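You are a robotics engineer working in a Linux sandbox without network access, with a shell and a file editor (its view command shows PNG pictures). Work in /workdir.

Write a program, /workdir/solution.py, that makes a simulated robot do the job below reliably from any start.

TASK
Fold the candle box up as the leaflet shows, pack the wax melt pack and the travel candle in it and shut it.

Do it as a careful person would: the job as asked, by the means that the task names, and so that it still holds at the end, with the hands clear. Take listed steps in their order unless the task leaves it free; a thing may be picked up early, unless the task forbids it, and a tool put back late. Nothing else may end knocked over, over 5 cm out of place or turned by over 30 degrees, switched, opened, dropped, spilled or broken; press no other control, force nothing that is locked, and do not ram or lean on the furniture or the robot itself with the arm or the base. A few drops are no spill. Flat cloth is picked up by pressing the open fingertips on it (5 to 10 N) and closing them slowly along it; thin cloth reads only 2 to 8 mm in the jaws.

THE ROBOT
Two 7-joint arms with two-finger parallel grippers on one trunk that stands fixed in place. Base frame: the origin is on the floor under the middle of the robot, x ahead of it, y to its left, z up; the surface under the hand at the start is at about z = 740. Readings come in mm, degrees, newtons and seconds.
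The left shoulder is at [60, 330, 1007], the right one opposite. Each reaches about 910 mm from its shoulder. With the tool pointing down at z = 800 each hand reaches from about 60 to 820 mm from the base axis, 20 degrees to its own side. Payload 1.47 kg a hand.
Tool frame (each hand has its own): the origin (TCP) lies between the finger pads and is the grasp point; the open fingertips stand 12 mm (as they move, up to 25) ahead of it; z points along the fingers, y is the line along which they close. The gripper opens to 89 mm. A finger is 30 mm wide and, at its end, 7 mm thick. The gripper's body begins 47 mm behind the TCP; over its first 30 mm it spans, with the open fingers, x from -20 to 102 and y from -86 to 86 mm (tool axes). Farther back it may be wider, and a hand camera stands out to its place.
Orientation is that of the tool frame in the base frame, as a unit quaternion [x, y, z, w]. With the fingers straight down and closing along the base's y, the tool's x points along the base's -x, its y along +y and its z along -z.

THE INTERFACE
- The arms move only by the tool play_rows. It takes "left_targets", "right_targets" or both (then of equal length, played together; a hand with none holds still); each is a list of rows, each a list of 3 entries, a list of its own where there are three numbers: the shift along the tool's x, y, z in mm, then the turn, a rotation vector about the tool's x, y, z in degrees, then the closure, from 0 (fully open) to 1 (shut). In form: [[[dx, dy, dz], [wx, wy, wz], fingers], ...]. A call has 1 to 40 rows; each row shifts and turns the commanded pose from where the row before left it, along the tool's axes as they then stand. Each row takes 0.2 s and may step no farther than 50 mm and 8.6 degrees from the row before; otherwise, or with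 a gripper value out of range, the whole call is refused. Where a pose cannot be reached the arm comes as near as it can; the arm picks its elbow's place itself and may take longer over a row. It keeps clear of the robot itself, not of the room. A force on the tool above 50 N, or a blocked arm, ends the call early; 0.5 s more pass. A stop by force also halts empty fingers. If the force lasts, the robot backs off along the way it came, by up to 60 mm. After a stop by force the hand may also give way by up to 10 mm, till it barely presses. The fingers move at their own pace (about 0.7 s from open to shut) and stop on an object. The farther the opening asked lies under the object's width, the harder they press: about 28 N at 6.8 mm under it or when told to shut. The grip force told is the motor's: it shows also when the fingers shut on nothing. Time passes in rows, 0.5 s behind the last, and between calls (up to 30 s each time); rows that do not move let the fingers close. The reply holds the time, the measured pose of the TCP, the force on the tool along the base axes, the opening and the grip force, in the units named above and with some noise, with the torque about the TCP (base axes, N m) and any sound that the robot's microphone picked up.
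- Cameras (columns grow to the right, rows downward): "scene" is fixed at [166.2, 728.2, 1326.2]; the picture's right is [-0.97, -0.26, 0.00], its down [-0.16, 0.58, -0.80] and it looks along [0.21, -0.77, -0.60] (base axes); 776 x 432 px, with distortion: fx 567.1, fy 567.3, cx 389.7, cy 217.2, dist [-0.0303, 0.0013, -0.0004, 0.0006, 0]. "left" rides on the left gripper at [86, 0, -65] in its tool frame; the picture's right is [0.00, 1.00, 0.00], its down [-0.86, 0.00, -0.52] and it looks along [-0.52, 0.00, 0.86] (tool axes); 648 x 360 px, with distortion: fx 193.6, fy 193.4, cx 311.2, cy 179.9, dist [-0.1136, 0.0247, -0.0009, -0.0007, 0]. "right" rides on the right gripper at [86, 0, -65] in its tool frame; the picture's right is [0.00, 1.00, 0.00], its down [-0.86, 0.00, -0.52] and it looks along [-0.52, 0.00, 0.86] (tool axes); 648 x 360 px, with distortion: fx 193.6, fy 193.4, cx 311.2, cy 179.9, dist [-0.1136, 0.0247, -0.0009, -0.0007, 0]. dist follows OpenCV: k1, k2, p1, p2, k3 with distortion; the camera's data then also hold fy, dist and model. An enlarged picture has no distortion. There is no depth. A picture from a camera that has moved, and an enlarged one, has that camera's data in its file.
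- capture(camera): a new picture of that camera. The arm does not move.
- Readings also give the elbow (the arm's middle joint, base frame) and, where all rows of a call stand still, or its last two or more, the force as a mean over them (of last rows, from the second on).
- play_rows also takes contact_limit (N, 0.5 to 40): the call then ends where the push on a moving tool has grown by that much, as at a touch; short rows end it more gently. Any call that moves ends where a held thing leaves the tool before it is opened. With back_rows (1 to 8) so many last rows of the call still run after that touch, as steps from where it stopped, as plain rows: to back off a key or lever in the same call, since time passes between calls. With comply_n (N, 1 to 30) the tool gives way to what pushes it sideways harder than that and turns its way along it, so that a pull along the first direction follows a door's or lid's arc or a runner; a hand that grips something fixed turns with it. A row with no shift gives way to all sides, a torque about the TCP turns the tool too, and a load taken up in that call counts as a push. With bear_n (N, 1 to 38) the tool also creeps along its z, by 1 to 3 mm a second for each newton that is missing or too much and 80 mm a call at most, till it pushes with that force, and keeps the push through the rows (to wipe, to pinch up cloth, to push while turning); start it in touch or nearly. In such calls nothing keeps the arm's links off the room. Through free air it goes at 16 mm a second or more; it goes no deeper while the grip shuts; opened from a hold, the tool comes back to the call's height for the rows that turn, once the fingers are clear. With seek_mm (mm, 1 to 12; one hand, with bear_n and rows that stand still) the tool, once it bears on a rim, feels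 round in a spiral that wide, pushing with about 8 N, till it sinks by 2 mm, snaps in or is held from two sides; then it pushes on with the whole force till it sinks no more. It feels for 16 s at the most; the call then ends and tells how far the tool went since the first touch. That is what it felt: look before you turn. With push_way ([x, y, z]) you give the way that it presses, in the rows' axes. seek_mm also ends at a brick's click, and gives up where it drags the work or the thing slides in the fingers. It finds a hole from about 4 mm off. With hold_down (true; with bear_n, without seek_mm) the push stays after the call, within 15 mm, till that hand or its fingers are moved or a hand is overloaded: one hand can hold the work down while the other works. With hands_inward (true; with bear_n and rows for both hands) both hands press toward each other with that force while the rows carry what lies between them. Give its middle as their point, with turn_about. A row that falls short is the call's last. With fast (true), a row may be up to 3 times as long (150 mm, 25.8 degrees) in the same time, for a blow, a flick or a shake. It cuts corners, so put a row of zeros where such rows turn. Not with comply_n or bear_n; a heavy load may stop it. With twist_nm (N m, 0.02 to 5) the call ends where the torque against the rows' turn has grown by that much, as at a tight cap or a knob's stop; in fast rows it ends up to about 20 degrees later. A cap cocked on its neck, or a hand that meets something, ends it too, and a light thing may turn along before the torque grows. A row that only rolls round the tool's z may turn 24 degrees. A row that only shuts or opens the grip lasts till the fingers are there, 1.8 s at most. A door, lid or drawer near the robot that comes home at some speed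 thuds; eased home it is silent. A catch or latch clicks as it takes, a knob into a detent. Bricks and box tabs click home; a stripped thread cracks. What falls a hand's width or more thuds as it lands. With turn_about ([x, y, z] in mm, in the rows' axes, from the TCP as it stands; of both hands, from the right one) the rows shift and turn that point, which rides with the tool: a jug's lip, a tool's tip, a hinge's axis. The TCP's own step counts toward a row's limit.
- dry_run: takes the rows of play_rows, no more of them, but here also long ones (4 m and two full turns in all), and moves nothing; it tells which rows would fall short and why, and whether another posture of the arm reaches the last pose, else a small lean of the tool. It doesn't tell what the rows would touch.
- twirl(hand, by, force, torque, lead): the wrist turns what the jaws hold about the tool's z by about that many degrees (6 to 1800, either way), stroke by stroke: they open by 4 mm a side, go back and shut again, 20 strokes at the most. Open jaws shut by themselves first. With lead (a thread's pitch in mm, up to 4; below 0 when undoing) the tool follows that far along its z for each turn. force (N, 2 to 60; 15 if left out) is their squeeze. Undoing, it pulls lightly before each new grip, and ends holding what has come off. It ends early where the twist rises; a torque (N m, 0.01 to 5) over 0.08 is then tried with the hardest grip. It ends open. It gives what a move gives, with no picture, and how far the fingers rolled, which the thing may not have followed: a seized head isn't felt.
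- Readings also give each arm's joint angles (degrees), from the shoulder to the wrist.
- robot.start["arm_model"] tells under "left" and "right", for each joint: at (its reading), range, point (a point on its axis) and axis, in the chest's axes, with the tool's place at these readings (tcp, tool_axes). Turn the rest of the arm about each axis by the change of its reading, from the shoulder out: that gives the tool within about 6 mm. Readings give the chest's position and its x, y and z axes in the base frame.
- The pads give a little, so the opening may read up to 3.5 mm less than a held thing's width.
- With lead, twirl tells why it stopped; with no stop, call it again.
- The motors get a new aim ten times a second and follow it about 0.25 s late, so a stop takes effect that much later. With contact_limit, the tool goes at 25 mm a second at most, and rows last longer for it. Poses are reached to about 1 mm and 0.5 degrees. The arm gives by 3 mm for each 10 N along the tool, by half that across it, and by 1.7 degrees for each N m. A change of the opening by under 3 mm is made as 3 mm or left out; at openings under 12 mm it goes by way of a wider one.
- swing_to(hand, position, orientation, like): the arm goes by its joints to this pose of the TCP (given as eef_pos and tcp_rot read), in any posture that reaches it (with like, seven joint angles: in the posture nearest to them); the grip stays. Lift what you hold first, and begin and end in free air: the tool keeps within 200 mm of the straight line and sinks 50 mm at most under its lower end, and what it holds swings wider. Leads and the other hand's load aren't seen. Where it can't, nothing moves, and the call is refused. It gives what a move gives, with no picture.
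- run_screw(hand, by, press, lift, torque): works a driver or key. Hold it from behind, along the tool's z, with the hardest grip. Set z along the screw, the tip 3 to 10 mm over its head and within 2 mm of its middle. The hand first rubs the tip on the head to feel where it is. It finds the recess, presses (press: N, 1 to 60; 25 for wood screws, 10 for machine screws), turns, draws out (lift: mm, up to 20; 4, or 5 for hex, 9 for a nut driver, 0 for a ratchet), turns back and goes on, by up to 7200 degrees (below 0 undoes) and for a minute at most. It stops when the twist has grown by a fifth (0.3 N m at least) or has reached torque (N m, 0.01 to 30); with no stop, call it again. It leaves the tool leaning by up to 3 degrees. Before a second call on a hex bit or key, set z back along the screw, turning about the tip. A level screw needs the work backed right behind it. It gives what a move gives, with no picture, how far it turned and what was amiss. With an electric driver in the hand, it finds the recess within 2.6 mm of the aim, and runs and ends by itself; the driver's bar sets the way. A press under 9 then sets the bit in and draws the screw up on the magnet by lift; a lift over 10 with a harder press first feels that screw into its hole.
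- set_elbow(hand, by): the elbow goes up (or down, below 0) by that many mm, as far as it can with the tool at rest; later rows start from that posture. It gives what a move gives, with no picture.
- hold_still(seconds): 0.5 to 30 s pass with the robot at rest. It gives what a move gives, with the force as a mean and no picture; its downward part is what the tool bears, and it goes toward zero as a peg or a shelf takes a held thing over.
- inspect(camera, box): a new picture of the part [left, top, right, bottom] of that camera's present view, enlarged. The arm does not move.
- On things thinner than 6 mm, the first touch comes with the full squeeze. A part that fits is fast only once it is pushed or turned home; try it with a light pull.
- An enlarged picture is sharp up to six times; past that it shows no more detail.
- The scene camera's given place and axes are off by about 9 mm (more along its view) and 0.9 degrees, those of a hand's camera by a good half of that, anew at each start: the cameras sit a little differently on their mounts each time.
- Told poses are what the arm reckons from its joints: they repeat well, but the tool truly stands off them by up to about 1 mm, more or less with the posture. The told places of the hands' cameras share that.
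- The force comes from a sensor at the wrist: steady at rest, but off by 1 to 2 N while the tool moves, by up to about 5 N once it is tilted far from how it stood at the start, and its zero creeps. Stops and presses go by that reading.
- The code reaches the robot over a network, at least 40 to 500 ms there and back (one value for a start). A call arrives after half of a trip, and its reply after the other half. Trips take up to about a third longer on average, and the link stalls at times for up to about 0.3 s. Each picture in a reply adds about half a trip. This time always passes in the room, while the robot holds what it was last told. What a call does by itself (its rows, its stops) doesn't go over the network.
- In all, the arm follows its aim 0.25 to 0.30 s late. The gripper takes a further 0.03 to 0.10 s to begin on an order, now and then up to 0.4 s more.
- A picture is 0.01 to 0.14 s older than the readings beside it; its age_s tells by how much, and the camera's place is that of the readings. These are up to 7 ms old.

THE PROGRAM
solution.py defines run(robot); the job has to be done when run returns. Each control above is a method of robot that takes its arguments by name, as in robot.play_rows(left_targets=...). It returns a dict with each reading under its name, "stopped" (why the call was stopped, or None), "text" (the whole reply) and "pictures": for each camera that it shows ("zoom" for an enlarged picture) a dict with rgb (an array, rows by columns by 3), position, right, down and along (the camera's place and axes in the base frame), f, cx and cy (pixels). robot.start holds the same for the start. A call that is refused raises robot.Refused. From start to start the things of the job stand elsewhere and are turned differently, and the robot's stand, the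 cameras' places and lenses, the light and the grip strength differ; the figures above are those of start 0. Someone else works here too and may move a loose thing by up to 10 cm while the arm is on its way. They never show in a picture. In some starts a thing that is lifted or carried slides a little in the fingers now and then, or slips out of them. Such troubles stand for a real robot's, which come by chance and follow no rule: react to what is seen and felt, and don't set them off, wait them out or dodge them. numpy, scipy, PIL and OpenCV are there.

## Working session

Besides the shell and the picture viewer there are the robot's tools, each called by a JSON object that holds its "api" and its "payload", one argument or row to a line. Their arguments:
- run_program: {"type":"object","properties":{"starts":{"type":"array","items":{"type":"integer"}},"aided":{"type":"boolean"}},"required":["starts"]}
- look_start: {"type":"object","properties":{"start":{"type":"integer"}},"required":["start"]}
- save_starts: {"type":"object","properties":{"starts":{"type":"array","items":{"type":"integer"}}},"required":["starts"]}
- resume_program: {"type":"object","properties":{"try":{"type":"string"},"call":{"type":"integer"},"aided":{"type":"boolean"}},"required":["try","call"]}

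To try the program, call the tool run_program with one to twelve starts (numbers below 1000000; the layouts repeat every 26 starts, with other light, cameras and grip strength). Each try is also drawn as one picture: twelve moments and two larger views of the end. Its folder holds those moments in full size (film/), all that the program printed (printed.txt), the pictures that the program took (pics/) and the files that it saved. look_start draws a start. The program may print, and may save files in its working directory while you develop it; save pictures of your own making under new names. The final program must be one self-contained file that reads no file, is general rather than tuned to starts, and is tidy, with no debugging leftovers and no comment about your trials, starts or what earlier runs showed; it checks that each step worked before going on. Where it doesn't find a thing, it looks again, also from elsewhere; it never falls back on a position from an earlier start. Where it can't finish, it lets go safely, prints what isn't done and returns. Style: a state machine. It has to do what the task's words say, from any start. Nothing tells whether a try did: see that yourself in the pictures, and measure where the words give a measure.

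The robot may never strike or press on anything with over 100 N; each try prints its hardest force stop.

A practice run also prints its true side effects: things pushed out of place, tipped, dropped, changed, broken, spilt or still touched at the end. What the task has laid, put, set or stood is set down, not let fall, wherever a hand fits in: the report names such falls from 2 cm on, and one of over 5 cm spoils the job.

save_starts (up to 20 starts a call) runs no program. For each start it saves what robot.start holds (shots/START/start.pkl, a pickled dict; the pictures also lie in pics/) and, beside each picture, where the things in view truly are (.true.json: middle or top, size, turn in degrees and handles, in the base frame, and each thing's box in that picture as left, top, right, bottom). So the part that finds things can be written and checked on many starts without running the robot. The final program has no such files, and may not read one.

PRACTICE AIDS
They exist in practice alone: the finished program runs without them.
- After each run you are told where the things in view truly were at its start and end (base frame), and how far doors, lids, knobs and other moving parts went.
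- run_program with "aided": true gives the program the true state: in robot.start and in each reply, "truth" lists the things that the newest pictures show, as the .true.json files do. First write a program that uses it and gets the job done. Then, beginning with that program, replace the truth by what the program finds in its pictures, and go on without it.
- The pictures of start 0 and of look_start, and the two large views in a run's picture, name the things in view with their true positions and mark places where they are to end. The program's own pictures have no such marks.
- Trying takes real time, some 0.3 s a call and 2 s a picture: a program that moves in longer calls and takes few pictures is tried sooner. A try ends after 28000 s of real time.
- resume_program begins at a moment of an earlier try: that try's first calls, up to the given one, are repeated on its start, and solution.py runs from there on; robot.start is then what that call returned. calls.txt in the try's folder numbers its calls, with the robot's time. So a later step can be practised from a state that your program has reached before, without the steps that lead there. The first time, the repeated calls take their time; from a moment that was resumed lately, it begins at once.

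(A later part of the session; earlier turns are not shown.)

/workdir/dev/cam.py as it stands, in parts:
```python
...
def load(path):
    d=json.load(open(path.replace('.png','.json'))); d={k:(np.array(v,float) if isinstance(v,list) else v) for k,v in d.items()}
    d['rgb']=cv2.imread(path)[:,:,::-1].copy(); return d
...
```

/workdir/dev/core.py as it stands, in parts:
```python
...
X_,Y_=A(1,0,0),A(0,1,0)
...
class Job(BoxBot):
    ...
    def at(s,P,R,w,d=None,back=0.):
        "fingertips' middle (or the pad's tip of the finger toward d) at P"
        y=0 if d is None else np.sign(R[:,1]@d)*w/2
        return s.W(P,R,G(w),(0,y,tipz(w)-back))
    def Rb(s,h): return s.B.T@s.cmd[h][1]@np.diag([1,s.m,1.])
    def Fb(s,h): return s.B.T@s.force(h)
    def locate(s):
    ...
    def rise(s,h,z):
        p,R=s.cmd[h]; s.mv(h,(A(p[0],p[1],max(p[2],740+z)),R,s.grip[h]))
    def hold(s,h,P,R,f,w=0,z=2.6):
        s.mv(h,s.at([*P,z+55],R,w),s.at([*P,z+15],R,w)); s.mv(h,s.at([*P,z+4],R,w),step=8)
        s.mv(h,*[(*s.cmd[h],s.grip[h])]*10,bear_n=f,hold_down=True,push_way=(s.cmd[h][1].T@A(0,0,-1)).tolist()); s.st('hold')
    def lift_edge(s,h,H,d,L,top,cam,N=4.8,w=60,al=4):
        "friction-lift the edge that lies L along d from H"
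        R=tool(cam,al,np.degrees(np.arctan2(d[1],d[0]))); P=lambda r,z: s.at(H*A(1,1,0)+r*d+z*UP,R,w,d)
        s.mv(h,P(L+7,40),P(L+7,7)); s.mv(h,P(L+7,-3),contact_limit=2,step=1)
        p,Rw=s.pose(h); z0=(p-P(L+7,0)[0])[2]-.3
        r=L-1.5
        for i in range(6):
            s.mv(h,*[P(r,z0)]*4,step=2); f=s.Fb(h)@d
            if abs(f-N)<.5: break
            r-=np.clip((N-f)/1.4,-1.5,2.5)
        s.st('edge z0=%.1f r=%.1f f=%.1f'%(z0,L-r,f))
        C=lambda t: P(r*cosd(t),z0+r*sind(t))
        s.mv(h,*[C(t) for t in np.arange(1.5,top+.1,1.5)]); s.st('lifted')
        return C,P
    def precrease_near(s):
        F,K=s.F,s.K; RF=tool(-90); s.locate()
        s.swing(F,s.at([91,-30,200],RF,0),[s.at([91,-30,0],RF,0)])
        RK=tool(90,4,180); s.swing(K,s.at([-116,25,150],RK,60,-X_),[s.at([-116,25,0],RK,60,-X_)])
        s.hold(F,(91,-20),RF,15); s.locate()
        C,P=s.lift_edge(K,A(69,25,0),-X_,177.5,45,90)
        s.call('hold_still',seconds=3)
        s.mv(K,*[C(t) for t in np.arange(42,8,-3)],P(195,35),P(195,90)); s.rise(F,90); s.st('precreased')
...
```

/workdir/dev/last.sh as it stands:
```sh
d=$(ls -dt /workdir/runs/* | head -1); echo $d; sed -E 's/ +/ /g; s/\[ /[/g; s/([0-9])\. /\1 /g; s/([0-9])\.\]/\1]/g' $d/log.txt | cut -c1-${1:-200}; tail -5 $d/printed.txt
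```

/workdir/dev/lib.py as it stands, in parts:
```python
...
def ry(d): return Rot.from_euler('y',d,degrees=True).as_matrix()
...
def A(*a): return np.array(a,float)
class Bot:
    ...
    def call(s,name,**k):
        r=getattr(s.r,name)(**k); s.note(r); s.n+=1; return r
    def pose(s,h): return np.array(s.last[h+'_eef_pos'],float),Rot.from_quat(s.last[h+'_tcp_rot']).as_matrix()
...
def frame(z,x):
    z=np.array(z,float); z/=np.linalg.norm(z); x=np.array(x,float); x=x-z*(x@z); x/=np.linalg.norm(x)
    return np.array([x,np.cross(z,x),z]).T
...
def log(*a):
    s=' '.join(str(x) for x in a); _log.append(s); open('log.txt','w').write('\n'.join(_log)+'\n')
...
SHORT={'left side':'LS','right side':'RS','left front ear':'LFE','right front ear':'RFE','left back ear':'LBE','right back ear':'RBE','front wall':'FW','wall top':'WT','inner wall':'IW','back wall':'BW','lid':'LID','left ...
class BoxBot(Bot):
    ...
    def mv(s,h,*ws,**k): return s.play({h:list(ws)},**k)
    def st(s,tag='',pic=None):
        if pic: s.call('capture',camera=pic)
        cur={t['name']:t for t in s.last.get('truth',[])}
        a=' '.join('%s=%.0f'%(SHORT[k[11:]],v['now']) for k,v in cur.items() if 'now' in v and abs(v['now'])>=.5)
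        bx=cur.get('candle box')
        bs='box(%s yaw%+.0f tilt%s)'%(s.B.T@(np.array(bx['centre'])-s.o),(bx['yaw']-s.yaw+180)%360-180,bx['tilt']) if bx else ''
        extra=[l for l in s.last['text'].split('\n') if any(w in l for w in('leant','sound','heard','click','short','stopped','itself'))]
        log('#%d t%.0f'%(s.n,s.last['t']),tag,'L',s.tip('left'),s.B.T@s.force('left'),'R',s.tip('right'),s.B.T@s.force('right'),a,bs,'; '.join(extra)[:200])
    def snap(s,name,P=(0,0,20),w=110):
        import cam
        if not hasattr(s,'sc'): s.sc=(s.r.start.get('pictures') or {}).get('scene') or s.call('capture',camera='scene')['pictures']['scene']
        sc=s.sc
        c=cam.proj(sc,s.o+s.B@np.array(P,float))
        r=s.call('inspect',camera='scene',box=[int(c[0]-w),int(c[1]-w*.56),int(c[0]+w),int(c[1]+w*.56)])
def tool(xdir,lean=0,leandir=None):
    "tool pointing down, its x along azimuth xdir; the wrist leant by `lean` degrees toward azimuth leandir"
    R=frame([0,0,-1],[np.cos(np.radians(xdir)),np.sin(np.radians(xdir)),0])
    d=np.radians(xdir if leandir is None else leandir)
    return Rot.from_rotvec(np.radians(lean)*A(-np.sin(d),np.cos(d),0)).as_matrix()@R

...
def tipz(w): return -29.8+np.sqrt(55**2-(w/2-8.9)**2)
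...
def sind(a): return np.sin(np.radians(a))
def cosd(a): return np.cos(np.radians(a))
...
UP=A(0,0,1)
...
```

```bash
cd /workdir; cat >> dev/core.py <<'E'
    def ears(s,ty):
        h,o=(s.F,s.K) if ty<0 else (s.K,s.F)
        R=tool(-90*ty,10,-90*ty); s.mv(o,s.at([0,-ty*128,110],R,70)); s.mv(h,s.at([60,ty*95,110],tool(90*ty),30))
        s.hold(o,(0,-ty*128),R,20,70); s.locate()
        for sg in (1,-1):
            n=A(sg*sind(12),0,cosd(12)); inw=A(-sg*cosd(12),0,sind(12))
            def E(a,w,u=19):
                e=cosd(a)*ty*Y_+sind(a)*inw
                return s.at(A(sg*69,ty*60.7,1.3)+u*n+32*e,frame(-n,sg*e),w)
            s.mv(h,E(0,30,90),E(0,30,48)); s.mv(h,E(0,30),step=10); s.mv(h,E(0,0)); s.st('pinch %.1f'%s.last[h+'_grip_width'])
            s.mv(h,*[E(a,0) for a in np.linspace(0,142,22)]); s.st('peak'); s.call('hold_still',seconds=5)
            s.mv(h,*[E(a,0) for a in np.linspace(142,80,10)],*[E(80,24)]*3,E(80,24,90)); s.st('ear')
        s.rise(o,110); s.st('ears done')
    def front_up(s):
        F,K=s.F,s.K
        R=tool(90,28,90); s.mv(F,s.at([0,-130,120],tool(180,4,-90),60)); s.mv(K,s.at([0,38,110],R,0))
        s.hold(K,(0,36),R,28); s.locate()
        C,P=s.lift_edge(F,A(0,-64,0),-Y_,84,30,180)
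        s.mv(F,P(58,50),P(40,58),P(10,66),step=6); s.st('pushed')
        s.mv(F,P(40,60),P(70,60),P(70,110)); s.st('front up')
    def roll(s):
        F=s.F; R=tool(180)
        P=lambda y,z,w: s.at(A(0,y,z),R,w,Y_)
        s.mv(F,P(-152,110,0),P(-152,46,0)); s.st('behind')
        s.mv(F,P(-110,50,0),P(-74,68,0),step=6); s.st('upright')
        for f in (30,60,90): s.mv(F,*[P(-70.5+36*sind(a),41.6+30*cosd(a),min(48,20+a)) for a in np.linspace(f-30,f,6)]); s.st('f%d'%f)
        s.snap('a',(0,-50,30),70)
        s.mv(F,P(-31,35,48),step=3); s.st('down')
        for ps in (15,30,45,60,72,82):
            y=-57+27*cosd(ps)+1.3*sind(ps); w=y+65.3
            s.mv(F,*[P(y,40.3-27*sind(ps)+1.3*cosd(ps),w)]*3); s.st('ps%d w%.1f/%.1f'%(ps,w,s.last[F+'_grip_width']))
        s.mv(F,*[s.at(A(0,-60.5,13),R,0)]*4); s.st('shut %.1f'%s.last[F+'_grip_width'])
        s.mv(F,*[s.at(A(0,-60.5,13),R,24)]*4); s.st('open'); s.rise(F,120); s.st('rolled'); s.snap('a',(0,-50,30),70)
E
cat > solution.py <<'E'
import sys; sys.path.insert(0,'/workdir/dev')
from core import *
def run(robot):
    b=Job(robot); b.locate(); b.rise(b.F,110); b.rise(b.K,110)
    b.ears(-1); b.ears(1); b.front_up(); b.roll()
E
```

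```text
(no output)
```

{"api": "resume_program", "payload": {
  "try": "025_start8",
  "call": 62,
  "aided": true
}}

```text
start 8: the program ran to its end; ended at 349 s after 73 calls; force stops 0; side effects: candle box is still touched; picture: runs/026_start8/film.png
truly, at the start (base frame, mm): candle box middle [436.0, -4.0, 741.0], turned 170.0 degrees; wax melt pack middle [610.0, -216.0, 752.0], turned 137.0 degrees; candle box inside top [436.0, -6.0, 743.0], turned 170.0 degrees; travel candle middle [617.0, 73.0, 754.0], turned -82.0 degrees; candle box lid middle [407.0, -164.0, 741.0], turned to -0.0 degrees (shut 90.0, open 0.0); candle box lid flap middle [393.0, -237.0, 741.0], turned to 0.0 degrees (shut 90.0, open 0.0); candle box left lid wing middle [484.0, -181.0, 741.0], turned to 0.0 degrees (shut 90.0, open 0.0); candle box right lid wing middle [329.0, -152.0, 741.0], turned to 0.0 degrees (shut 90.0, open 0.0); candle box back wall middle [421.0, -87.0, 741.0], turned to -0.0 degrees (shut 90.0, open 0.0); candle box left back ear middle [508.0, -102.0, 741.0], turned to 0.0 degrees (shut 90.0, open 0.0); yellow t-shirt middle [440.0, 286.0, 768.0], its own corners (two of the hem, then the upper outer ends) [[377.0, 304.0, 742.0], [406.0, 217.0, 742.0], [436.0, 190.0, 741.0], [396.0, 368.0, 741.0]], the middle of its top edge [540.0, 265.0, 742.0], 20% lying open; candle box right back ear middle [334.0, -70.0, 741.0], turned to 0.0 degrees (shut 90.0, open 0.0); candle box inner wall middle [459.0, 123.0, 741.0], turned to 0.0 degrees (shut 90.0, open 0.0); candle box wall top middle [455.0, 101.0, 741.0], turned to 0.0 degrees (shut 90.0, open 0.0); candle box right front ear middle [364.0, 95.0, 741.0], turned to -0.0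 degrees (shut 90.0, open 0.0); candle box front wall middle [451.0, 78.0, 741.0], turned to -0.0 degrees (shut 90.0, open 0.0)
truly, at the end (base frame, mm): candle box middle [435.0, 10.0, 741.0], turned -179.0 degrees; wax melt pack middle [610.0, -216.0, 752.0], turned 137.0 degrees; candle box inside top [435.0, 9.0, 743.0], turned -179.0 degrees; travel candle middle [617.0, 73.0, 754.0], turned -82.0 degrees; candle box back wall middle [437.0, -74.0, 741.0], turned to 0.0 degrees (shut 90.0, open 0.0); candle box right back ear middle [385.0, -54.0, 765.0], turned to 82.7 degrees (shut 90.0, open 0.0); candle box left back ear middle [488.0, -52.0, 765.0], turned to 82.5 degrees (shut 90.0, open 0.0); candle box right side middle [362.0, 9.0, 761.0], turned to 77.8 degrees (shut 90.0, open 0.0); candle box left side middle [508.0, 12.0, 761.0], turned to 78.1 degrees (shut 90.0, open 0.0); candle box right front ear middle [384.0, 73.0, 766.0], turned to 82.4 degrees (shut 90.0, open 0.0); candle box left front ear middle [483.0, 75.0, 765.0], turned to 83.4 degrees (shut 90.0, open 0.0); candle box front wall middle [433.0, 94.0, 742.0], turned to 0.1 degrees (shut 90.0, open 0.0); candle box lid middle [439.0, -152.0, 742.0], turned to -0.0 degrees (shut 90.0, open 0.0); candle box wall top middle [433.0, 117.0, 742.0], turned to -0.0 degrees (shut 90.0, open 0.0); candle box inner wall middle [433.0, 139.0, 742.0], turned to 0.2 degrees (shut 90.0, open 0.0); candle box right lid wing middle [360.0, -156.0, 742.0], turned to 1.3 degrees (shut 90.0, open 0.0)
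truly, parts that move: candle box lid turns from 90 (shut) to 0 (open) degrees: -0 at the start, -0.1 to 7.7 on the way, -0 at the end; candle box lid flap turns from 90 (shut) to 0 (open) degrees: 0 at the start, 0 to 0 on the way, 0 at the end; candle box left lid wing turns from 90 (shut) to 0 (open) degrees: 0 at the start, 0 to 5.6 on the way, 1.4 at the end; candle box right lid wing turns from 90 (shut) to 0 (open) degrees: 0 at the start, 0 to 1.3 on the way, 1.3 at the end; candle box back wall turns from 90 (shut) to 0 (open) degrees: -0 at the start, -0.1 to 3.2 on the way, 0 at the end; candle box left back ear turns from 90 (shut) to 0 (open) degrees: 0 at the start, -2.1 to 142.1 on the way, 82.5 at the end; candle box right back ear turns from 90 (shut) to 0 (open) degrees: 0 at the start, 0 to 142.2 on the way, 82.7 at the end; candle box inner wall turns from 90 (shut) to 0 (open) degrees: 0 at the start, 0 to 0.4 on the way, 0.2 at the end
```

```bash
sh /workdir/dev/last.sh 230
```

```text
/workdir/runs/026_start8
locate [430 7.5] 180.1 6
#8 t175 hold L [60.7 -94.6 110.2] [0.2 0.4 0.1] R [-1.3 126.3 -1.1] [5.6 2 20.4] LBE=-1 LW=1 RW=1 RS=76 LS=80 box([-0 -0.5 2 ] yaw-0 tilt0) 
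locate [429.9 7.4] 180.1 7
#12 t181 pinch 2.8 L [73.2 -92.9 20 ] [-0.4 0 -0.2] R [-1.5 126.3 -1.1] [5.5 2.1 20.3] LBE=-1 LW=1 RW=1 RS=78 box([-0.1 -0.6 2 ] yaw-0 tilt0) 
#13 t186 peak L [53.4 -35.5 24.1] [-0.6 -1.4 0.1] R [-1.9 126.2 -1 ] [5.2 1.8 20 ] RFE=142 RS=78 LBE=-1 LW=1 RW=1 box([-0.1 -0.6 2 ] yaw-0 tilt0) 
#15 t196 ear L [56.8 -65.8 96.8] [0.1 0.4 -0.1] R [-1.8 126.2 -0.8] [4.1 2.1 19.5] LBE=-1 LW=1 RW=1 RFE=82 RS=78 box([-0.1 -0.6 2 ] yaw-0 tilt0) 
#18 t204 pinch 3.1 L [-73.1 -92.1 20.5] [-0.1 0.5 2 ] R [-1.9 126.1 -0.8] [3.9 2.2 19.6] LBE=-1 LW=1 RW=1 LS=78 box([-0.1 -0.6 2 ] yaw-0 tilt0) 
#19 t209 peak L [-53.8 -36.6 24.1] [-0.9 -3.8 1.9] R [-1.9 125.9 -0.8] [3.7 1.9 19.2] LFE=142 LS=79 LBE=-1 LW=1 RW=1 RFE=82 box([-0.1 -0.6 2 ] yaw-0 tilt0) 
#21 t219 ear L [-56.1 -64.8 97.2] [0.6 0.3 -0.2] R [-2 125.9 -0.8] [3.7 2.1 19.1] LBE=-1 LW=1 RW=1 LFE=84 LS=78 RFE=82 box([-0.1 -0.6 2 ] yaw-0 tilt0) 
#22 t221 ears done L [-56.6 -64.6 96.8] [0.4 0.3 -0.1] R [0.9 127.8 56.4] [0 0.2 -0.3] LFE=84 LBE=-1 RW=1 LW=1 LS=78 RFE=82 box([-0.1 -0.6 2 ] yaw-0 tilt0) stopped in row 3 (right hand): the held thing left the tool; the commanded
#27 t232 hold L [-1.2 -125.3 -2 ] [4.5 -0.4 20 ] R [60.2 95.3 110.4] [-0.2 0.2 -0.1] LFE=84 RFE=82 LS=78 RS=78 RW=1 box([-0.1 -0.6 2 ] yaw-0 tilt0) 
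locate [430 8] 180.0 6
#31 t238 pinch 2.8 L [-1.1 -124.7 -2 ] [4.3 -0.4 19.8] R [72.8 92.9 20.2] [-0 0.4 2.8] LFE=84 RW=1 RFE=82 RS=78 LS=78 box([-0 0 2] yaw+0 tilt0) 
#32 t243 peak L [-1.1 -124.5 -2 ] [4.1 -0.1 20 ] R [53 35 24.6] [-1.3 -0.6 2.1] RBE=142 RS=78 FW=-0 LFE=83 RFE=82 LS=78 RW=1 LBE=-1 box([1 0 2] yaw+0 tilt0) 
#34 t254 ear L [-1.1 -124.5 -2 ] [4.3 -0.1 19.8] R [56.3 65.8 96.5] [-0.2 0.5 0 ] LFE=83 RFE=82 RBE=83 RS=78 LS=78 RW=1 box([1 0 2] yaw+0 tilt0) 
#37 t262 pinch 3.1 L [-1.1 -124.5 -2 ] [4.1 -0.3 19.4] R [-73.6 92.4 19.9] [2.3 0.5 2.6] LFE=83 RFE=82 LW=1 LS=77 RBE=83 RS=78 box([-0 0 2] yaw+0 tilt0) 
#38 t267 peak L [-1.3 -124.5 -2 ] [4 -0.2 19.5] R [-54.1 35.5 24.2] [-0.5 2.4 1.3] LBE=142 LS=78 LFE=83 RFE=82 RBE=83 LW=1 RS=78 box([-0 0 2] yaw+0 tilt0) 
#40 t278 ear L [-1.4 -124.6 -2 ] [3.7 -0.2 19.6] R [-57.1 64.6 95.5] [-0 0.2 0.1] LFE=83 RFE=82 LBE=83 LS=78 RBE=83 RS=78 LW=1 box([-0 0 2] yaw+0 tilt0) 
#41 t280 ears done L [1.6 -125.4 55.9] [-0.1 -0 0 ] R [-57.4 64.5 95.4] [-0 0.3 0 ] LBE=83 RFE=82 LFE=83 LS=78 RBE=83 LW=1 RS=78 box([-0 0 2] yaw+0 tilt0) stopped in row 3 (left hand): the held thing left the tool; the commanded p
#46 t294 hold L [0.8 -129.6 117 ] [0.2 0.2 -0.2] R [-2.1 32.7 10.2] [8.1 5.4 28.1] RBE=83 LBE=83 RS=78 LS=78 RFE=82 LFE=83 RW=1 box([-2 0 1] yaw+0 tilt0) 
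locate [432 8.5] 180.1 6
#53 t307 edge z0=0.2 r=3.3 f=4.5 L [-0.2 -116.6 -1.1] [-0 -4.5 2.1] R [-1.7 32.8 10.2] [4.9 3.9 26.1] RBE=83 LBE=83 RFE=82 LFE=83 RS=78 LS=78 RW=1 box([-1 -0.5 1 ] yaw+1 tilt0) 
#54 t312 lifted L [-0.2 -103.6 39.2] [-0.2 0 0.1] R [-2.2 32.3 10.4] [4.8 3.7 27.6] RBE=83 LBE=83 RFE=82 LFE=83 RS=78 LS=78 RW=1 box([-2 -0.5 1 ] yaw+1 tilt0) 
#55 t316 pushed L [-0.6 -43.6 63.6] [0 0.3 0.1] R [-2.5 32.1 10.4] [3.7 3.2 26.7] RBE=83 LBE=83 RFE=82 LFE=83 RS=78 LS=78 RW=1 box([-2 -0.5 1 ] yaw+1 tilt0) 
#56 t318 front up L [-0.3 -104.3 108.9] [-0.2 0.3 -0.1] R [-2.6 32 10.4] [3.6 2.9 26.2] RBE=83 LBE=83 RS=78 LS=78 RFE=82 LFE=83 RW=1 box([-2 -1.5 1 ] yaw+1 tilt0) 
#57 t320 behind L [-0.7 -152.7 45.3] [-0.1 -0.1 0 ] R [-2.7 32 10.2] [3.2 2.8 26.5] RBE=83 LBE=83 RS=78 LS=78 RFE=82 LFE=83 box([-2 -1.5 1 ] yaw+1 tilt0) 
#58 t324 upright L [-0.8 -74.3 68.4] [0.1 0.3 0 ] R [-3 31.8 10.2] [2.9 2.5 26.2] RBE=83 LBE=83 RFE=82 LFE=83 RS=78 LS=78 RW=1 box([-2 -1.5 1 ] yaw+1 tilt0) 
#59 t327 f30 L [-1 -76.9 65.8] [0.2 0.4 0.3] R [-3.1 31.7 10.2] [2.5 2.3 25.7] RBE=83 LBE=83 RFE=82 LFE=83 RS=78 LS=78 RW=1 box([-2 -1.5 1 ] yaw+1 tilt0) 
#60 t329 f60 L [-1.3 -63.6 55.4] [0.1 0.3 0.2] R [-3.2 31.7 10.2] [3.9 2.8 28.8] RBE=83 LBE=83 RFE=82 LFE=83 RS=78 LS=78 RW=1 box([-3 -1.5 1 ] yaw+1 tilt0) 
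#61 t331 f90 L [-1.2 -59.1 40 ] [0.1 0.1 0.3] R [-3.3 31.6 10.2] [3.7 2.7 28.9] RBE=83 LBE=83 RFE=82 LFE=83 RS=78 LS=78 RW=1 box([-3 -1.5 1 ] yaw+1 tilt0) 
#63 t333 down L [-1 -55.2 33.2] [-0 -0.1 0.1] R [-3.9 31.6 10.4] [3.2 2.5 28.2] RBE=83 LBE=83 RFE=82 LFE=83 RS=78 LS=78 RW=1 box([-3 -1.5 1 ] yaw+1 tilt0) 
#64 t335 ps15 w34.7/35.3 L [-1.4 -49 34.6] [-0 -0.1 -0.1] R [-4 31.5 10.4] [3.1 2.4 28.1] RBE=83 LBE=83 RFE=82 LFE=83 RS=78 LS=78 RW=1 box([-3 -1.5 1 ] yaw+1 tilt0) 
#65 t336 ps30 w32.3/31.8 L [-1.5 -49.4 28.3] [0 0 0.3] R [-4.1 31.5 10.4] [3 2.3 28.1] RBE=83 LBE=83 RFE=82 LFE=83 RS=78 LS=78 RW=1 box([-3 -1.5 1 ] yaw+1 tilt0) 
#66 t338 ps45 w28.3/28.0 L [-1.1 -51.6 22.7] [-0.3 0.1 0.3] R [-4.2 31.5 10.4] [2.9 2.2 27.9] RBE=83 RFE=82 LBE=83 LFE=83 RS=78 LS=78 RW=1 box([-3 -1.5 1 ] yaw+1 tilt0) 
#67 t340 ps60 w22.9/23.1 L [-1.2 -54.6 18.1] [-0.1 0.4 0.2] R [-4.2 31.5 10.4] [2.8 2.1 27.8] RFE=82 RBE=83 LFE=83 LBE=83 RS=78 LS=78 RW=1 box([-3 -1.5 1 ] yaw+1 tilt0) 
#68 t341 ps72 w17.9/17.8 L [-1.4 -56.3 15.5] [0 0.1 0 ] R [-4.3 31.4 10.4] [2.6 2.1 27.8] RFE=82 LFE=83 RBE=83 LBE=83 RS=78 LS=78 RW=1 box([-3 -1.5 1 ] yaw+1 tilt0) 
#69 t343 ps82 w13.3/13.3 L [-1.1 -58.1 14.6] [-0.1 0.4 0 ] R [-4.3 31.4 10.4] [2.6 2 27.6] RFE=82 LFE=83 RBE=83 LBE=83 RS=78 LS=78 RW=1 box([-3 -1.5 1 ] yaw+1 tilt0) 
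#70 t344 shut 0.0 L [-1.3 -60.1 12.8] [-0.1 0.1 0.4] R [-4.4 31.4 10.4] [2.4 1.9 27.6] RFE=82 LFE=83 RBE=83 LBE=83 RS=78 LS=78 RW=1 box([-3 -1.5 1 ] yaw+1 tilt0) 
#71 t346 open L [-1.2 -61 13.6] [0 0.1 0.1] R [-4.4 31.4 10.4] [2.3 1.9 27.6] RFE=82 LFE=83 RBE=83 LBE=83 RS=78 LS=78 RW=1 box([-3 -1.5 1 ] yaw+1 tilt0) 
#72 t348 rolled L [-1 -61 95.9] [-0.2 0.3 0 ] R [-4.2 31.4 10.4] [2.1 1.9 27.3] RBE=83 LBE=82 RS=78 LS=78 RFE=82 LFE=83 RW=1 box([-3 -1.5 1 ] yaw+1 tilt0) 
```

```bash
cd /workdir; cat >> dev/core.py <<'E'
    def st(s,tag='',h=None):
        cur={t['name']:t for t in s.last.get('truth',[])}; out=[]
        for k,v in cur.items():
            if 'now' in v:
                k=SHORT[k[11:]]
                if abs(v['now']-s.all.get(k,0))>=1.5: out.append('%s=%.0f'%(k,v['now'])); s.all[k]=v['now']
        bx=cur.get('candle box'); bs=''
        if bx:
            v=np.r_[s.B.T@(np.array(bx['centre'])-s.o)-A(0,0,1.3),(bx['yaw']-s.yaw+180)%360-180,bx['tilt']]
            if np.abs(v).max()>1.6: bs='box%s'%v.round().astype(int)
        extra=[l[:110] for l in s.last['text'].split('\n') if any(w in l for w in('leant','sound','heard','click','short','stopped','itself'))]
        fs=' '.join('%s%s'%('F' if k==s.F else 'K',s.Fb(k)) for k in(s.F,s.K) if np.linalg.norm(s.Fb(k))>1)
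        log('#%d'%s.n,tag,fs,' '.join(out),bs,'; '.join(extra))
    def now(s,k): return s.truth['candle box '+[a for a,b in SHORT.items() if b==k][0]]['now']
    def where(s,h,w,d=None):
        p,R=s.pose(h); Rb=s.B.T@R@np.diag([1,s.m,1.]); y=0 if d is None else np.sign(Rb[:,1]@d)*w/2
        return s.B.T@(p-s.o)+Rb@A(0,y,tipz(w))
E
cat > solution.py <<'E'
import sys; sys.path.insert(0,'/workdir/dev')
from core import *
def run(robot):
    b=Job(robot); b.locate(); h=b.F; d=-Y_; H=A(0,-64,0); L=84
    for al,w,tilt,press,N,fast in ((4,60,0,0,5,0),(4,60,0,6,5,0),(4,60,0,6,8,0),(2.5,84,0,6,5,0),(4,60,10,6,5,0),(4,60,10,6,8,0),(10,40,0,6,5,0),(10,40,15,8,5,0),(4,60,0,12,12,0)):
        R=tool(180,al,-90)@ry(tilt); corner=R@A(15*np.sign(-R[2,0]) if tilt else 0,0,0)
        P=lambda r,z: b.at(H+r*d+z*UP-corner*A(0,1,1),R,w,d)
        b.mv(h,P(L+7,30),P(L+7,7)); b.mv(h,P(L+7,-3),contact_limit=2,step=1)
        z0=(b.pose(h)[0]-P(L+7,0)[0])[2]-.3; zp=z0-.3*press
        b.mv(h,*[P(L+7,zp)]*3); b.mv(h,*[P(L+4,zp)]*3); f0=b.Fb(h)
        r=L-1.5
        for i in range(6):
            b.mv(h,*[P(r,zp)]*4,step=2); f=b.Fb(h)@d-f0@d
            if abs(f-N)<.5: break
            r-=np.clip((N-f)/1.4,-1.5,2.5)
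        log('--',al,w,tilt,press,N,'z0=%.1f in=%.1f'%(z0,L-r),f0,b.Fb(h),(b.where(h,w,d)+corner*A(0,1,1)))
        if press: r+=max(0,f0@d)/1.4*.5
        C=lambda t: P(r*cosd(t),z0+r*sind(t)); last=0; s=''
        for t in (3,7,12,12):
            b.mv(h,*[C(x) for x in np.linspace(last,t,4)[1:]],C(t)); last=t
            a=np.cumsum([b.now(k) for k in('FW','WT','IW')]); e=A(39,7,38)@sind(a)
            s+=' | %g: edge-tip %.1f F%s'%(t,e-(b.where(h,w,d)+corner*A(0,1,1))[2],b.Fb(h)[1:])
            if e<1: break
        log(s)
        b.mv(h,C(8),C(4),P(L+5,6),P(L+7,30))
        b.mv(h,b.at([0,-120,30],tool(180),0)); b.mv(h,b.at([0,-120,0],tool(180),0),step=6); b.mv(h,b.at([0,-120,30],tool(180),0)); b.locate(); b.st('rest %.1f'%b.now('FW'))
E
```

```text
(no output)
```

{"api": "resume_program", "payload": {
  "try": "026_start8",
  "call": 108,
  "aided": true
}}

```text
start 8: the program ran to its end; ended at 569 s after 157 calls; force stops 0; side effects: candle box is still touched; picture: runs/027_start8/film.png
truly, at the start (base frame, mm): candle box middle [436.0, -4.0, 741.0], turned 170.0 degrees; wax melt pack middle [610.0, -216.0, 752.0], turned 137.0 degrees; candle box inside top [436.0, -6.0, 743.0], turned 170.0 degrees; travel candle middle [617.0, 73.0, 754.0], turned -82.0 degrees; candle box lid middle [407.0, -164.0, 741.0], turned to -0.0 degrees (shut 90.0, open 0.0); candle box lid flap middle [393.0, -237.0, 741.0], turned to 0.0 degrees (shut 90.0, open 0.0); candle box left lid wing middle [484.0, -181.0, 741.0], turned to 0.0 degrees (shut 90.0, open 0.0); candle box right lid wing middle [329.0, -152.0, 741.0], turned to 0.0 degrees (shut 90.0, open 0.0); candle box back wall middle [421.0, -87.0, 741.0], turned to -0.0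 degrees (shut 90.0, open 0.0); candle box left back ear middle [508.0, -102.0, 741.0], turned to 0.0 degrees (shut 90.0, open 0.0); yellow t-shirt middle [440.0, 286.0, 768.0], its own corners (two of the hem, then the upper outer ends) [[377.0, 304.0, 742.0], [406.0, 217.0, 742.0], [436.0, 190.0, 741.0], [396.0, 368.0, 741.0]], the middle of its top edge [540.0, 265.0, 742.0], 20% lying open; candle box right back ear middle [334.0, -70.0, 741.0], turned to 0.0 degrees (shut 90.0, open 0.0); candle box inner wall middle [459.0, 123.0, 741.0], turned to 0.0 degrees (shut 90.0, open 0.0); candle box wall top middle [455.0, 101.0, 741.0], turned to 0.0 degrees (shut 90.0, open 0.0); candle box right front ear middle [364.0, 95.0, 741.0], turned to -0.0 degrees (shut 90.0, open 0.0); candle box front wall middle [451.0, 78.0, 741.0], turned to -0.0 degrees (shut 90.0, open 0.0)
truly, at the end (base frame, mm): candle box middle [435.0, 8.0, 741.0], turned -177.0 degrees; wax melt pack middle [610.0, -216.0, 752.0], turned 137.0 degrees; candle box inside top [435.0, 6.0, 743.0], turned -177.0 degrees; travel candle middle [617.0, 73.0, 754.0], turned -82.0 degrees; candle box back wall middle [440.0, -76.0, 741.0], turned to 0.0 degrees (shut 90.0, open 0.0); candle box inner wall middle [427.0, 137.0, 742.0], turned to 0.2 degrees (shut 90.0, open 0.0); candle box right back ear middle [388.0, -59.0, 765.0], turned to 82.7 degrees (shut 90.0, open 0.0); candle box wall top middle [429.0, 114.0, 742.0], turned to -0.2 degrees (shut 90.0, open 0.0); candle box left back ear middle [490.0, -52.0, 765.0], turned to 82.5 degrees (shut 90.0, open 0.0); candle box front wall middle [430.0, 92.0, 742.0], turned to 0.0 degrees (shut 90.0, open 0.0); candle box left front ear middle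 [481.0, 74.0, 765.0], turned to 83.4 degrees (shut 90.0, open 0.0); candle box right front ear middle [382.0, 69.0, 766.0], turned to 82.4 degrees (shut 90.0, open 0.0); candle box right side middle [362.0, 4.0, 761.0], turned to 77.8 degrees (shut 90.0, open 0.0); candle box left side middle [508.0, 12.0, 761.0], turned to 78.0 degrees (shut 90.0, open 0.0); candle box lid middle [445.0, -154.0, 742.0], turned to -0.0 degrees (shut 90.0, open 0.0); candle box right lid wing middle [366.0, -161.0, 742.0], turned to 1.2 degrees (shut 90.0, open 0.0)
truly, parts that move: candle box lid turns from 90 (shut) to 0 (open) degrees: -0 at the start, -0 to 0.2 on the way, -0 at the end; candle box lid flap turns from 90 (shut) to 0 (open) degrees: 0 at the start, 0 to 0 on the way, 0 at the end; candle box left lid wing turns from 90 (shut) to 0 (open) degrees: 0 at the start, 0 to 1.4 on the way, 1.4 at the end; candle box right lid wing turns from 90 (shut) to 0 (open) degrees: 0 at the start, 0 to 1.3 on the way, 1.2 at the end; candle box back wall turns from 90 (shut) to 0 (open) degrees: -0 at the start, -0.1 to 0.2 on the way, 0 at the end; candle box left back ear turns from 90 (shut) to 0 (open) degrees: 0 at the start, -1.3 to 142.1 on the way, 82.5 at the end; candle box right back ear turns from 90 (shut) to 0 (open) degrees: 0 at the start, 0 to 142.2 on the way, 82.7 at the end; candle box inner wall turns from 90 (shut) to 0 (open) degrees: 0 at the start, 0 to 7.1 on the way, 0.2 at the end
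```

```bash
sh /workdir/dev/last.sh 230 | grep -v locate
```

```text
/workdir/runs/027_start8
-- 4 60 0 0 5 z0=-0.1 in=5.9 [-0.3 -1.1 2.1] [-0.3 -6.4 1.4] [-0.7 -146.6 0.2]
 | 3: edge-tip -0.1 F[-6.7 0.2] | 7: edge-tip 0.0 F[-6.2 0.3] | 12: edge-tip 0.2 F[-5.9 0.4] | 12: edge-tip 0.2 F[-5.7 0.4]
#17 rest 0.0 K[3.4 3.7 27 ] RBE=83 LBE=83 RFE=82 LFE=83 RS=78 LS=78 
-- 4 60 0 6 5 z0=0.2 in=5.2 [-0.1 -2 4 ] [1.1 -7.4 5.6] [-1.6 -146 -0.2]
 | 3: edge-tip -0.1 F[-4.8 0 ] | 7: edge-tip -0.0 F[-4.1 -0.3] | 12: edge-tip 0.1 F[-4.5 0.3] | 12: edge-tip 0.1 F[-4.1 0.3]
#35 rest 0.0 K[2.2 3.2 28.3] 
-- 4 60 0 6 8 z0=0.1 in=9.6 [0.8 -2.1 4.1] [1.4 -9.8 6.7] [-1.7 -145.4 -0.2]
 | 3: edge-tip 0.2 F[-8.9 0.6] | 7: edge-tip 0.1 F[-8 0.7] | 12: edge-tip 0.4 F[-7.2 1.2] | 12: edge-tip 0.3 F[-7.2 1.2]
#53 rest 0.0 K[1.3 3.9 27.5] 
-- 2.5 84 0 6 5 z0=0.1 in=7.4 [0 -2.1 4.2] [0.1 -7.5 4.9] [-1.2 -145.6 -0.3]
 | 3: edge-tip 0.3 F[-5.7 0.2] | 7: edge-tip 0.4 F[-5.2 0.5] | 12: edge-tip 0.6 F[-6 0.9] | 12: edge-tip 0.5 F[-5.9 0.9]
#72 rest 0.0 K[0.6 3.4 26.6] 
-- 4 60 10 6 5 z0=-0.0 in=6.5 [1 -1.6 4.5] [-0.2 -6.2 5.7] [-1.5 -146.2 -0 ]
 | 3: edge-tip -0.1 F[-5.9 0.6] | 7: edge-tip -0.1 F[-5.9 0.3] | 12: edge-tip 0.2 F[-5.1 0.3] | 12: edge-tip 0.2 F[-5 0.7]
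#88 rest 0.0 K[0.2 3 26.3] 
-- 4 60 10 6 8 z0=0.1 in=9.0 [0.5 -1.9 4.6] [-0.3 -9.7 7 ] [-1.7 -145.3 -0.4]
 | 3: edge-tip 0.1 F[-8.9 0.5] | 7: edge-tip 0.3 F[-7.4 0.8] | 12: edge-tip 0.5 F[-7.1 0.6] | 12: edge-tip 0.5 F[-6.6 0.9]
#105 rest 0.0 K[0.5 4 28.7] 
-- 10 40 0 6 5 z0=0.5 in=6.9 [0.3 -2.2 4.5] [0.8 -7.2 6.7] [-1.6 -145.4 0.7]
 | 3: edge-tip -1.1 F[-5.9 0.4] | 7: edge-tip -0.7 F[-5.6 0.2] | 12: edge-tip -0.3 F[-5 0.6] | 12: edge-tip -0.2 F[-4.9 0.8]
#122 rest 0.0 K[0.2 3.6 28 ] 
-- 10 40 15 8 5 z0=0.7 in=6.4 [2.1 -2.4 6.4] [-0.3 -7.3 8.1] [-1.6 -145.9 0.8]
 | 3: edge-tip -0.7 F[-5.1 0.2] | 7: edge-tip -0.6 F[-5.3 0.5] | 12: edge-tip -0.5 F[-4.4 0.6] | 12: edge-tip -0.5 F[-4.5 0.5]
#138 rest 0.0 K[0.2 3.3 28 ] 
-- 4 60 0 12 12 z0=-0.0 in=12.8 [4.4 -2.4 9.1] [1.3 -13.7 9.9] [-2 -144.5 -0.5]
 | 3: edge-tip 0.6 F[-12.1 0.6] | 7: edge-tip 0.3 F[-10.8 1 ] | 12: edge-tip 0.6 F[-10.2 1.4] | 12: edge-tip 0.5 F[-10 1.5]
#157 rest 0.0 K[1 4.8 28.7] 
```

```bash
cd /workdir; stat -c '%y %n' solution.py dev/core.py dev/last.sh runs/02[4-7]_start8/solution.py runs/02[4-7]_start8/film.png runs/02[4-7]_start8/log.txt; sed -n '105,112p' runs/027_start8/calls.txt | cut -c1-150
```

```text
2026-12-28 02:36:41.871951566 +0000 solution.py
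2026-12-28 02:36:41.867951566 +0000 dev/core.py
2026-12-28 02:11:34.111177009 +0000 dev/last.sh
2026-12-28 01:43:07.435820311 +0000 runs/024_start8/solution.py
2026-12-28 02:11:55.581675686 +0000 runs/025_start8/solution.py
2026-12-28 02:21:40.306567084 +0000 runs/026_start8/solution.py
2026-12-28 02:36:52.930022532 +0000 runs/027_start8/solution.py
1970-01-01 00:00:00.000000000 +0000 runs/024_start8/film.png
1970-01-01 00:00:00.000000000 +0000 runs/025_start8/film.png
1970-01-01 00:00:00.000000000 +0000 runs/026_start8/film.png
1970-01-01 00:00:00.000000000 +0000 runs/027_start8/film.png
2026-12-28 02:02:41.876127865 +0000 runs/024_start8/log.txt
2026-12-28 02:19:12.160364111 +0000 runs/025_start8/log.txt
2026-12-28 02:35:00.123363627 +0000 runs/026_start8/log.txt
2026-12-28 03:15:32.354712063 +0000 runs/027_start8/log.txt
105 287.3 s play_rows
106 289.2 s play_rows
107 290.6 s play_rows
108 293.6 s play_rows
109 294.0 s capture
110 296.0 s play_rows
111 298.6 s play_rows
112 300.2 s play_rows
```

```bash
cd /workdir; python3 - <<'E'
import re
s=open('dev/core.py').read()
a=s.index("    def lift_edge"); b=s.index("    def precrease_near")
s=s[:a]+'''    def lift_edge(s,h,H,d,L,top,cam,N=9.,w=60,al=4):
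        "friction-lift the edge that lies L along d from H"
        R=tool(cam,al,np.degrees(np.arctan2(d[1],d[0]))); P=lambda r,z: s.at(H*A(1,1,0)+r*d+z*UP,R,w,d)
        s.mv(h,P(L+7,40),P(L+7,10),P(L+7,4),P(L+7,4),P(L+7,4)); f0=s.Fb(h); z=-1.
        for i in range(4):
            s.mv(h,*[P(L+7,z)]*4,step=3); f=(s.Fb(h)-f0)[2]
            if 1.5<f<6: break
            z-=np.clip((3.5-f)*.3,-2,2)
        z0=z+.3*f; r=L-5.5
        for i in range(4):
            s.mv(h,*[P(r,z)]*3,step=3); f=(s.Fb(h)-f0)@d
            if abs(f-N)<1.2: break
            r-=np.clip((N-f)/1.3,-3,5)
        s.st('edge z0=%.1f r=%.1f f=%.1f'%(z0,L-r,f))
        C=lambda t: P(r*cosd(t),z0+r*sind(t))
        s.mv(h,*[C(t) for t in np.linspace(0,top,16)[1:]]); s.st('lifted')
        return C,P
'''+s[b:]
open('dev/core.py','w').write(s)
E
cat > solution.py <<'E'
import sys; sys.path.insert(0,'/workdir/dev')
from core import *
def run(robot):
    s=Job(robot); s.locate(); F=s.F
    C,P=s.lift_edge(F,A(0,-64,0),-Y_,84,36,180)
    s.mv(F,P(52,52),P(35,58),P(10,66),step=6); s.st('pushed')
    s.mv(F,P(40,60),P(70,60),P(70,110)); s.st('front up')
    if s.now('FW')>15: s.roll()
E
python3 - <<'E'
import json
for i in range(26):
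    t=list(json.load(open(f'/workdir/shots/{i}/pics/000_scene.true.json')).values())[1]
    print(i,[x['foot_top_z'][0] for x in t if x['name']=='candle box'],end=' ')
E
```

```text
0 [740.0] 1 [740.0] 2 [740.0] 3 [740.0] 4 [740.0] 5 [740.0] 6 [740.0] 7 [740.0] 8 [740.0] 9 [740.0] 10 [740.0] 11 [740.0] 12 [740.0] 13 [740.0] 14 [740.0] 15 [740.0] 16 [740.0] 17 [740.0] 18 [740.0] 19 [740.0] 20 [740.0] 21 [740.0] 22 [740.0] 23 [740.0] 24 [740.0] 25 [740.0] 
```

{"api": "resume_program", "payload": {
  "try": "026_start8",
  "call": 108,
  "aided": true
}}

```text
start 8: the program ran to its end; ended at 313 s after 8 calls; force stops 0; side effects: candle box is still touched; picture: runs/028_start8/film.png
truly, at the start (base frame, mm): candle box middle [436.0, -4.0, 741.0], turned 170.0 degrees; wax melt pack middle [610.0, -216.0, 752.0], turned 137.0 degrees; candle box inside top [436.0, -6.0, 743.0], turned 170.0 degrees; travel candle middle [617.0, 73.0, 754.0], turned -82.0 degrees; candle box lid middle [407.0, -164.0, 741.0], turned to -0.0 degrees (shut 90.0, open 0.0); candle box lid flap middle [393.0, -237.0, 741.0], turned to 0.0 degrees (shut 90.0, open 0.0); candle box left lid wing middle [484.0, -181.0, 741.0], turned to 0.0 degrees (shut 90.0, open 0.0); candle box right lid wing middle [329.0, -152.0, 741.0], turned to 0.0 degrees (shut 90.0, open 0.0); candle box back wall middle [421.0, -87.0, 741.0], turned to -0.0 degrees (shut 90.0, open 0.0); candle box left back ear middle [508.0, -102.0, 741.0], turned to 0.0 degrees (shut 90.0, open 0.0); yellow t-shirt middle [440.0, 286.0, 768.0], its own corners (two of the hem, then the upper outer ends) [[377.0, 304.0, 742.0], [406.0, 217.0, 742.0], [436.0, 190.0, 741.0], [396.0, 368.0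, 741.0]], the middle of its top edge [540.0, 265.0, 742.0], 20% lying open; candle box right back ear middle [334.0, -70.0, 741.0], turned to 0.0 degrees (shut 90.0, open 0.0); candle box inner wall middle [459.0, 123.0, 741.0], turned to 0.0 degrees (shut 90.0, open 0.0); candle box wall top middle [455.0, 101.0, 741.0], turned to 0.0 degrees (shut 90.0, open 0.0); candle box right front ear middle [364.0, 95.0, 741.0], turned to -0.0 degrees (shut 90.0, open 0.0); candle box front wall middle [451.0, 78.0, 741.0], turned to -0.0 degrees (shut 90.0, open 0.0)
truly, at the end (base frame, mm): candle box middle [434.0, 9.0, 741.0], turned -179.0 degrees; wax melt pack middle [610.0, -216.0, 752.0], turned 137.0 degrees; candle box inside top [434.0, 8.0, 743.0], turned -179.0 degrees; travel candle middle [617.0, 73.0, 754.0], turned -82.0 degrees; candle box back wall middle [435.0, -75.0, 741.0], turned to 0.0 degrees (shut 90.0, open 0.0); candle box right back ear middle [383.0, -55.0, 765.0], turned to 82.7 degrees (shut 90.0, open 0.0); candle box left back ear middle [486.0, -54.0, 765.0], turned to 82.6 degrees (shut 90.0, open 0.0); candle box right side middle [361.0, 8.0, 761.0], turned to 77.8 degrees (shut 90.0, open 0.0); candle box left side middle [507.0, 10.0, 761.0], turned to 78.1 degrees (shut 90.0, open 0.0); candle box right front ear middle [384.0, 73.0, 766.0], turned to 82.5 degrees (shut 90.0, open 0.0); candle box left front ear middle [483.0, 73.0, 765.0], turned to 83.4 degrees (shut 90.0, open 0.0); candle box lid middle [436.0, -153.0, 742.0], turned to -0.0 degrees (shut 90.0, open 0.0); candle box wall top middle [433.0, 116.0, 742.0], turned to 0.0 degrees (shut 90.0, open 0.0); candle box front wall middle [433.0, 93.0, 742.0], turned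 to 0.4 degrees (shut 90.0, open 0.0); candle box inner wall middle [432.0, 139.0, 742.0], turned to 0.2 degrees (shut 90.0, open 0.0); candle box right lid wing middle [357.0, -156.0, 742.0], turned to 1.3 degrees (shut 90.0, open 0.0)
truly, parts that move: candle box lid turns from 90 (shut) to 0 (open) degrees: -0 at the start, -0 to -0 on the way, -0 at the end; candle box lid flap turns from 90 (shut) to 0 (open) degrees: 0 at the start, 0 to 0 on the way, 0 at the end; candle box left lid wing turns from 90 (shut) to 0 (open) degrees: 0 at the start, 0 to 0 on the way, 0 at the end; candle box right lid wing turns from 90 (shut) to 0 (open) degrees: 0 at the start, 0 to 1.3 on the way, 1.3 at the end; candle box back wall turns from 90 (shut) to 0 (open) degrees: -0 at the start, -0 to -0 on the way, 0 at the end; candle box left back ear turns from 90 (shut) to 0 (open) degrees: 0 at the start, 0 to 82.6 on the way, 82.6 at the end; candle box right back ear turns from 90 (shut) to 0 (open) degrees: 0 at the start, 0 to 82.7 on the way, 82.7 at the end; candle box inner wall turns from 90 (shut) to 0 (open) degrees: 0 at the start, 0 to 0.2 on the way, 0.2 at the end
```

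```bash
sh /workdir/dev/last.sh 230
```

```text
/workdir/runs/028_start8
locate [432 8.5] 180.1 6
#5 edge z0=0.1 r=7.3 f=8.5 F[-0.4 -8.3 3.7] K[5.7 4.2 26.6] RBE=83 LBE=83 LFE=83 RFE=82 RS=78 LS=78 
#6 lifted K[5.2 4.3 26.4] 
#7 pushed K[5 3.8 27.8] box[-2 0 0 1 0] 
#8 front up K[4.5 3.4 27.7] box[-2 0 0 1 0] 
```

```bash
cd /workdir; python3 - <<'E'
s=open('dev/core.py').read()
s=s.replace("N=9.,w=60,al=4):","N=8.,w=80,al=2.6,press=20):")
s=s.replace("""        C=lambda t: P(r*cosd(t),z0+r*sind(t))
        s.mv(h,*[C(t) for t in np.linspace(0,top,16)[1:]]); s.st('lifted')
""","""        C=lambda t: P(r*cosd(t),z0+r*sind(t))
        s.mv(h,*[P(r,z0-.33*press)]*5,step=3); s.st('pressed %s'%s.where(h,w,d))
        s.mv(h,C(0),C(1),C(2),step=2)
        for a,b in((2,12),(12,20),(20,top)):
            s.mv(h,*[C(t) for t in np.linspace(a,b,7)[1:]]); e=A(39,7,38)@sind(np.cumsum([s.now(k) for k in('FW','WT','IW')]))
            s.st('lifted %g %.1f'%(b,e-s.where(h,w,d)[2]))
            if s.Fb(h)@d<1 and b<top: break
""")
open('dev/core.py','w').write(s)
E
cat > solution.py <<'E'
import sys; sys.path.insert(0,'/workdir/dev')
from core import *
def run(robot):
    s=Job(robot); s.locate(); F=s.F
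    for press in (20,20,32):
        C,P=s.lift_edge(F,A(0,-64,0),-Y_,84,36,180,press=press)
        if s.now('FW')>10: break
        s.rise(F,50); s.st('rest %.1f'%s.now('FW'))
    else: return
    s.mv(F,P(52,52),P(35,58),P(10,66),step=6); s.st('pushed')
    s.mv(F,P(40,60),P(70,60),P(70,110)); s.st('front up')
    if s.now('FW')>15: s.roll()
E
```

```text
(no output)
```

{"api": "resume_program", "payload": {
  "try": "026_start8",
  "call": 108,
  "aided": true
}}

```text
start 8: the program ran to its end; ended at 353 s after 29 calls; force stops 0; side effects: candle box is still touched; picture: runs/029_start8/film.png
truly, at the start (base frame, mm): candle box middle [436.0, -4.0, 741.0], turned 170.0 degrees; wax melt pack middle [610.0, -216.0, 752.0], turned 137.0 degrees; candle box inside top [436.0, -6.0, 743.0], turned 170.0 degrees; travel candle middle [617.0, 73.0, 754.0], turned -82.0 degrees; candle box lid middle [407.0, -164.0, 741.0], turned to -0.0 degrees (shut 90.0, open 0.0); candle box lid flap middle [393.0, -237.0, 741.0], turned to 0.0 degrees (shut 90.0, open 0.0); candle box left lid wing middle [484.0, -181.0, 741.0], turned to 0.0 degrees (shut 90.0, open 0.0); candle box right lid wing middle [329.0, -152.0, 741.0], turned to 0.0 degrees (shut 90.0, open 0.0); candle box back wall middle [421.0, -87.0, 741.0], turned to -0.0 degrees (shut 90.0, open 0.0); candle box left back ear middle [508.0, -102.0, 741.0], turned to 0.0 degrees (shut 90.0, open 0.0); yellow t-shirt middle [440.0, 286.0, 768.0], its own corners (two of the hem, then the upper outer ends) [[377.0, 304.0, 742.0], [406.0, 217.0, 742.0], [436.0, 190.0, 741.0], [396.0, 368.0, 741.0]], the middle of its top edge [540.0, 265.0, 742.0], 20% lying open; candle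 box right back ear middle [334.0, -70.0, 741.0], turned to 0.0 degrees (shut 90.0, open 0.0); candle box inner wall middle [459.0, 123.0, 741.0], turned to 0.0 degrees (shut 90.0, open 0.0); candle box wall top middle [455.0, 101.0, 741.0], turned to 0.0 degrees (shut 90.0, open 0.0); candle box right front ear middle [364.0, 95.0, 741.0], turned to -0.0 degrees (shut 90.0, open 0.0); candle box front wall middle [451.0, 78.0, 741.0], turned to -0.0 degrees (shut 90.0, open 0.0)
truly, at the end (base frame, mm): candle box middle [435.0, 9.0, 741.0], turned -179.0 degrees; wax melt pack middle [610.0, -216.0, 752.0], turned 137.0 degrees; candle box inside top [435.0, 7.0, 743.0], turned -179.0 degrees; travel candle middle [617.0, 73.0, 754.0], turned -82.0 degrees; candle box back wall middle [437.0, -75.0, 742.0], turned to 0.0 degrees (shut 90.0, open 0.0); candle box right back ear middle [385.0, -56.0, 765.0], turned to 82.7 degrees (shut 90.0, open 0.0); candle box left back ear middle [488.0, -53.0, 765.0], turned to 82.5 degrees (shut 90.0, open 0.0); candle box front wall middle [433.0, 93.0, 742.0], turned to 0.3 degrees (shut 90.0, open 0.0); candle box wall top middle [432.0, 116.0, 742.0], turned to 0.4 degrees (shut 90.0, open 0.0); candle box right front ear middle [384.0, 72.0, 766.0], turned to 82.4 degrees (shut 90.0, open 0.0); candle box left front ear middle [483.0, 74.0, 765.0], turned to 83.4 degrees (shut 90.0, open 0.0); candle box inner wall middle [432.0, 138.0, 742.0], turned to -0.7 degrees (shut 90.0, open 0.0); candle box right side middle [362.0, 7.0, 761.0], turned to 77.8 degrees (shut 90.0, open 0.0); candle box left side middle [508.0, 11.0, 761.0], turned to 78.1 degrees (shut 90.0, open 0.0); candle box lid middle [439.0, -153.0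, 742.0], turned to -0.0 degrees (shut 90.0, open 0.0); candle box right lid wing middle [360.0, -158.0, 742.0], turned to 1.3 degrees (shut 90.0, open 0.0)
truly, parts that move: candle box lid turns from 90 (shut) to 0 (open) degrees: -0 at the start, -0 to -0 on the way, -0 at the end; candle box lid flap turns from 90 (shut) to 0 (open) degrees: 0 at the start, 0 to 0 on the way, 0 at the end; candle box left lid wing turns from 90 (shut) to 0 (open) degrees: 0 at the start, 0 to 0 on the way, 0 at the end; candle box right lid wing turns from 90 (shut) to 0 (open) degrees: 0 at the start, 0 to 1.3 on the way, 1.3 at the end; candle box back wall turns from 90 (shut) to 0 (open) degrees: -0 at the start, -0 to -0 on the way, 0 at the end; candle box left back ear turns from 90 (shut) to 0 (open) degrees: 0 at the start, 0 to 82.6 on the way, 82.5 at the end; candle box right back ear turns from 90 (shut) to 0 (open) degrees: 0 at the start, 0 to 82.7 on the way, 82.7 at the end; candle box inner wall turns from 90 (shut) to 0 (open) degrees: 0 at the start, -0.8 to 9.8 on the way, -0.7 at the end
```

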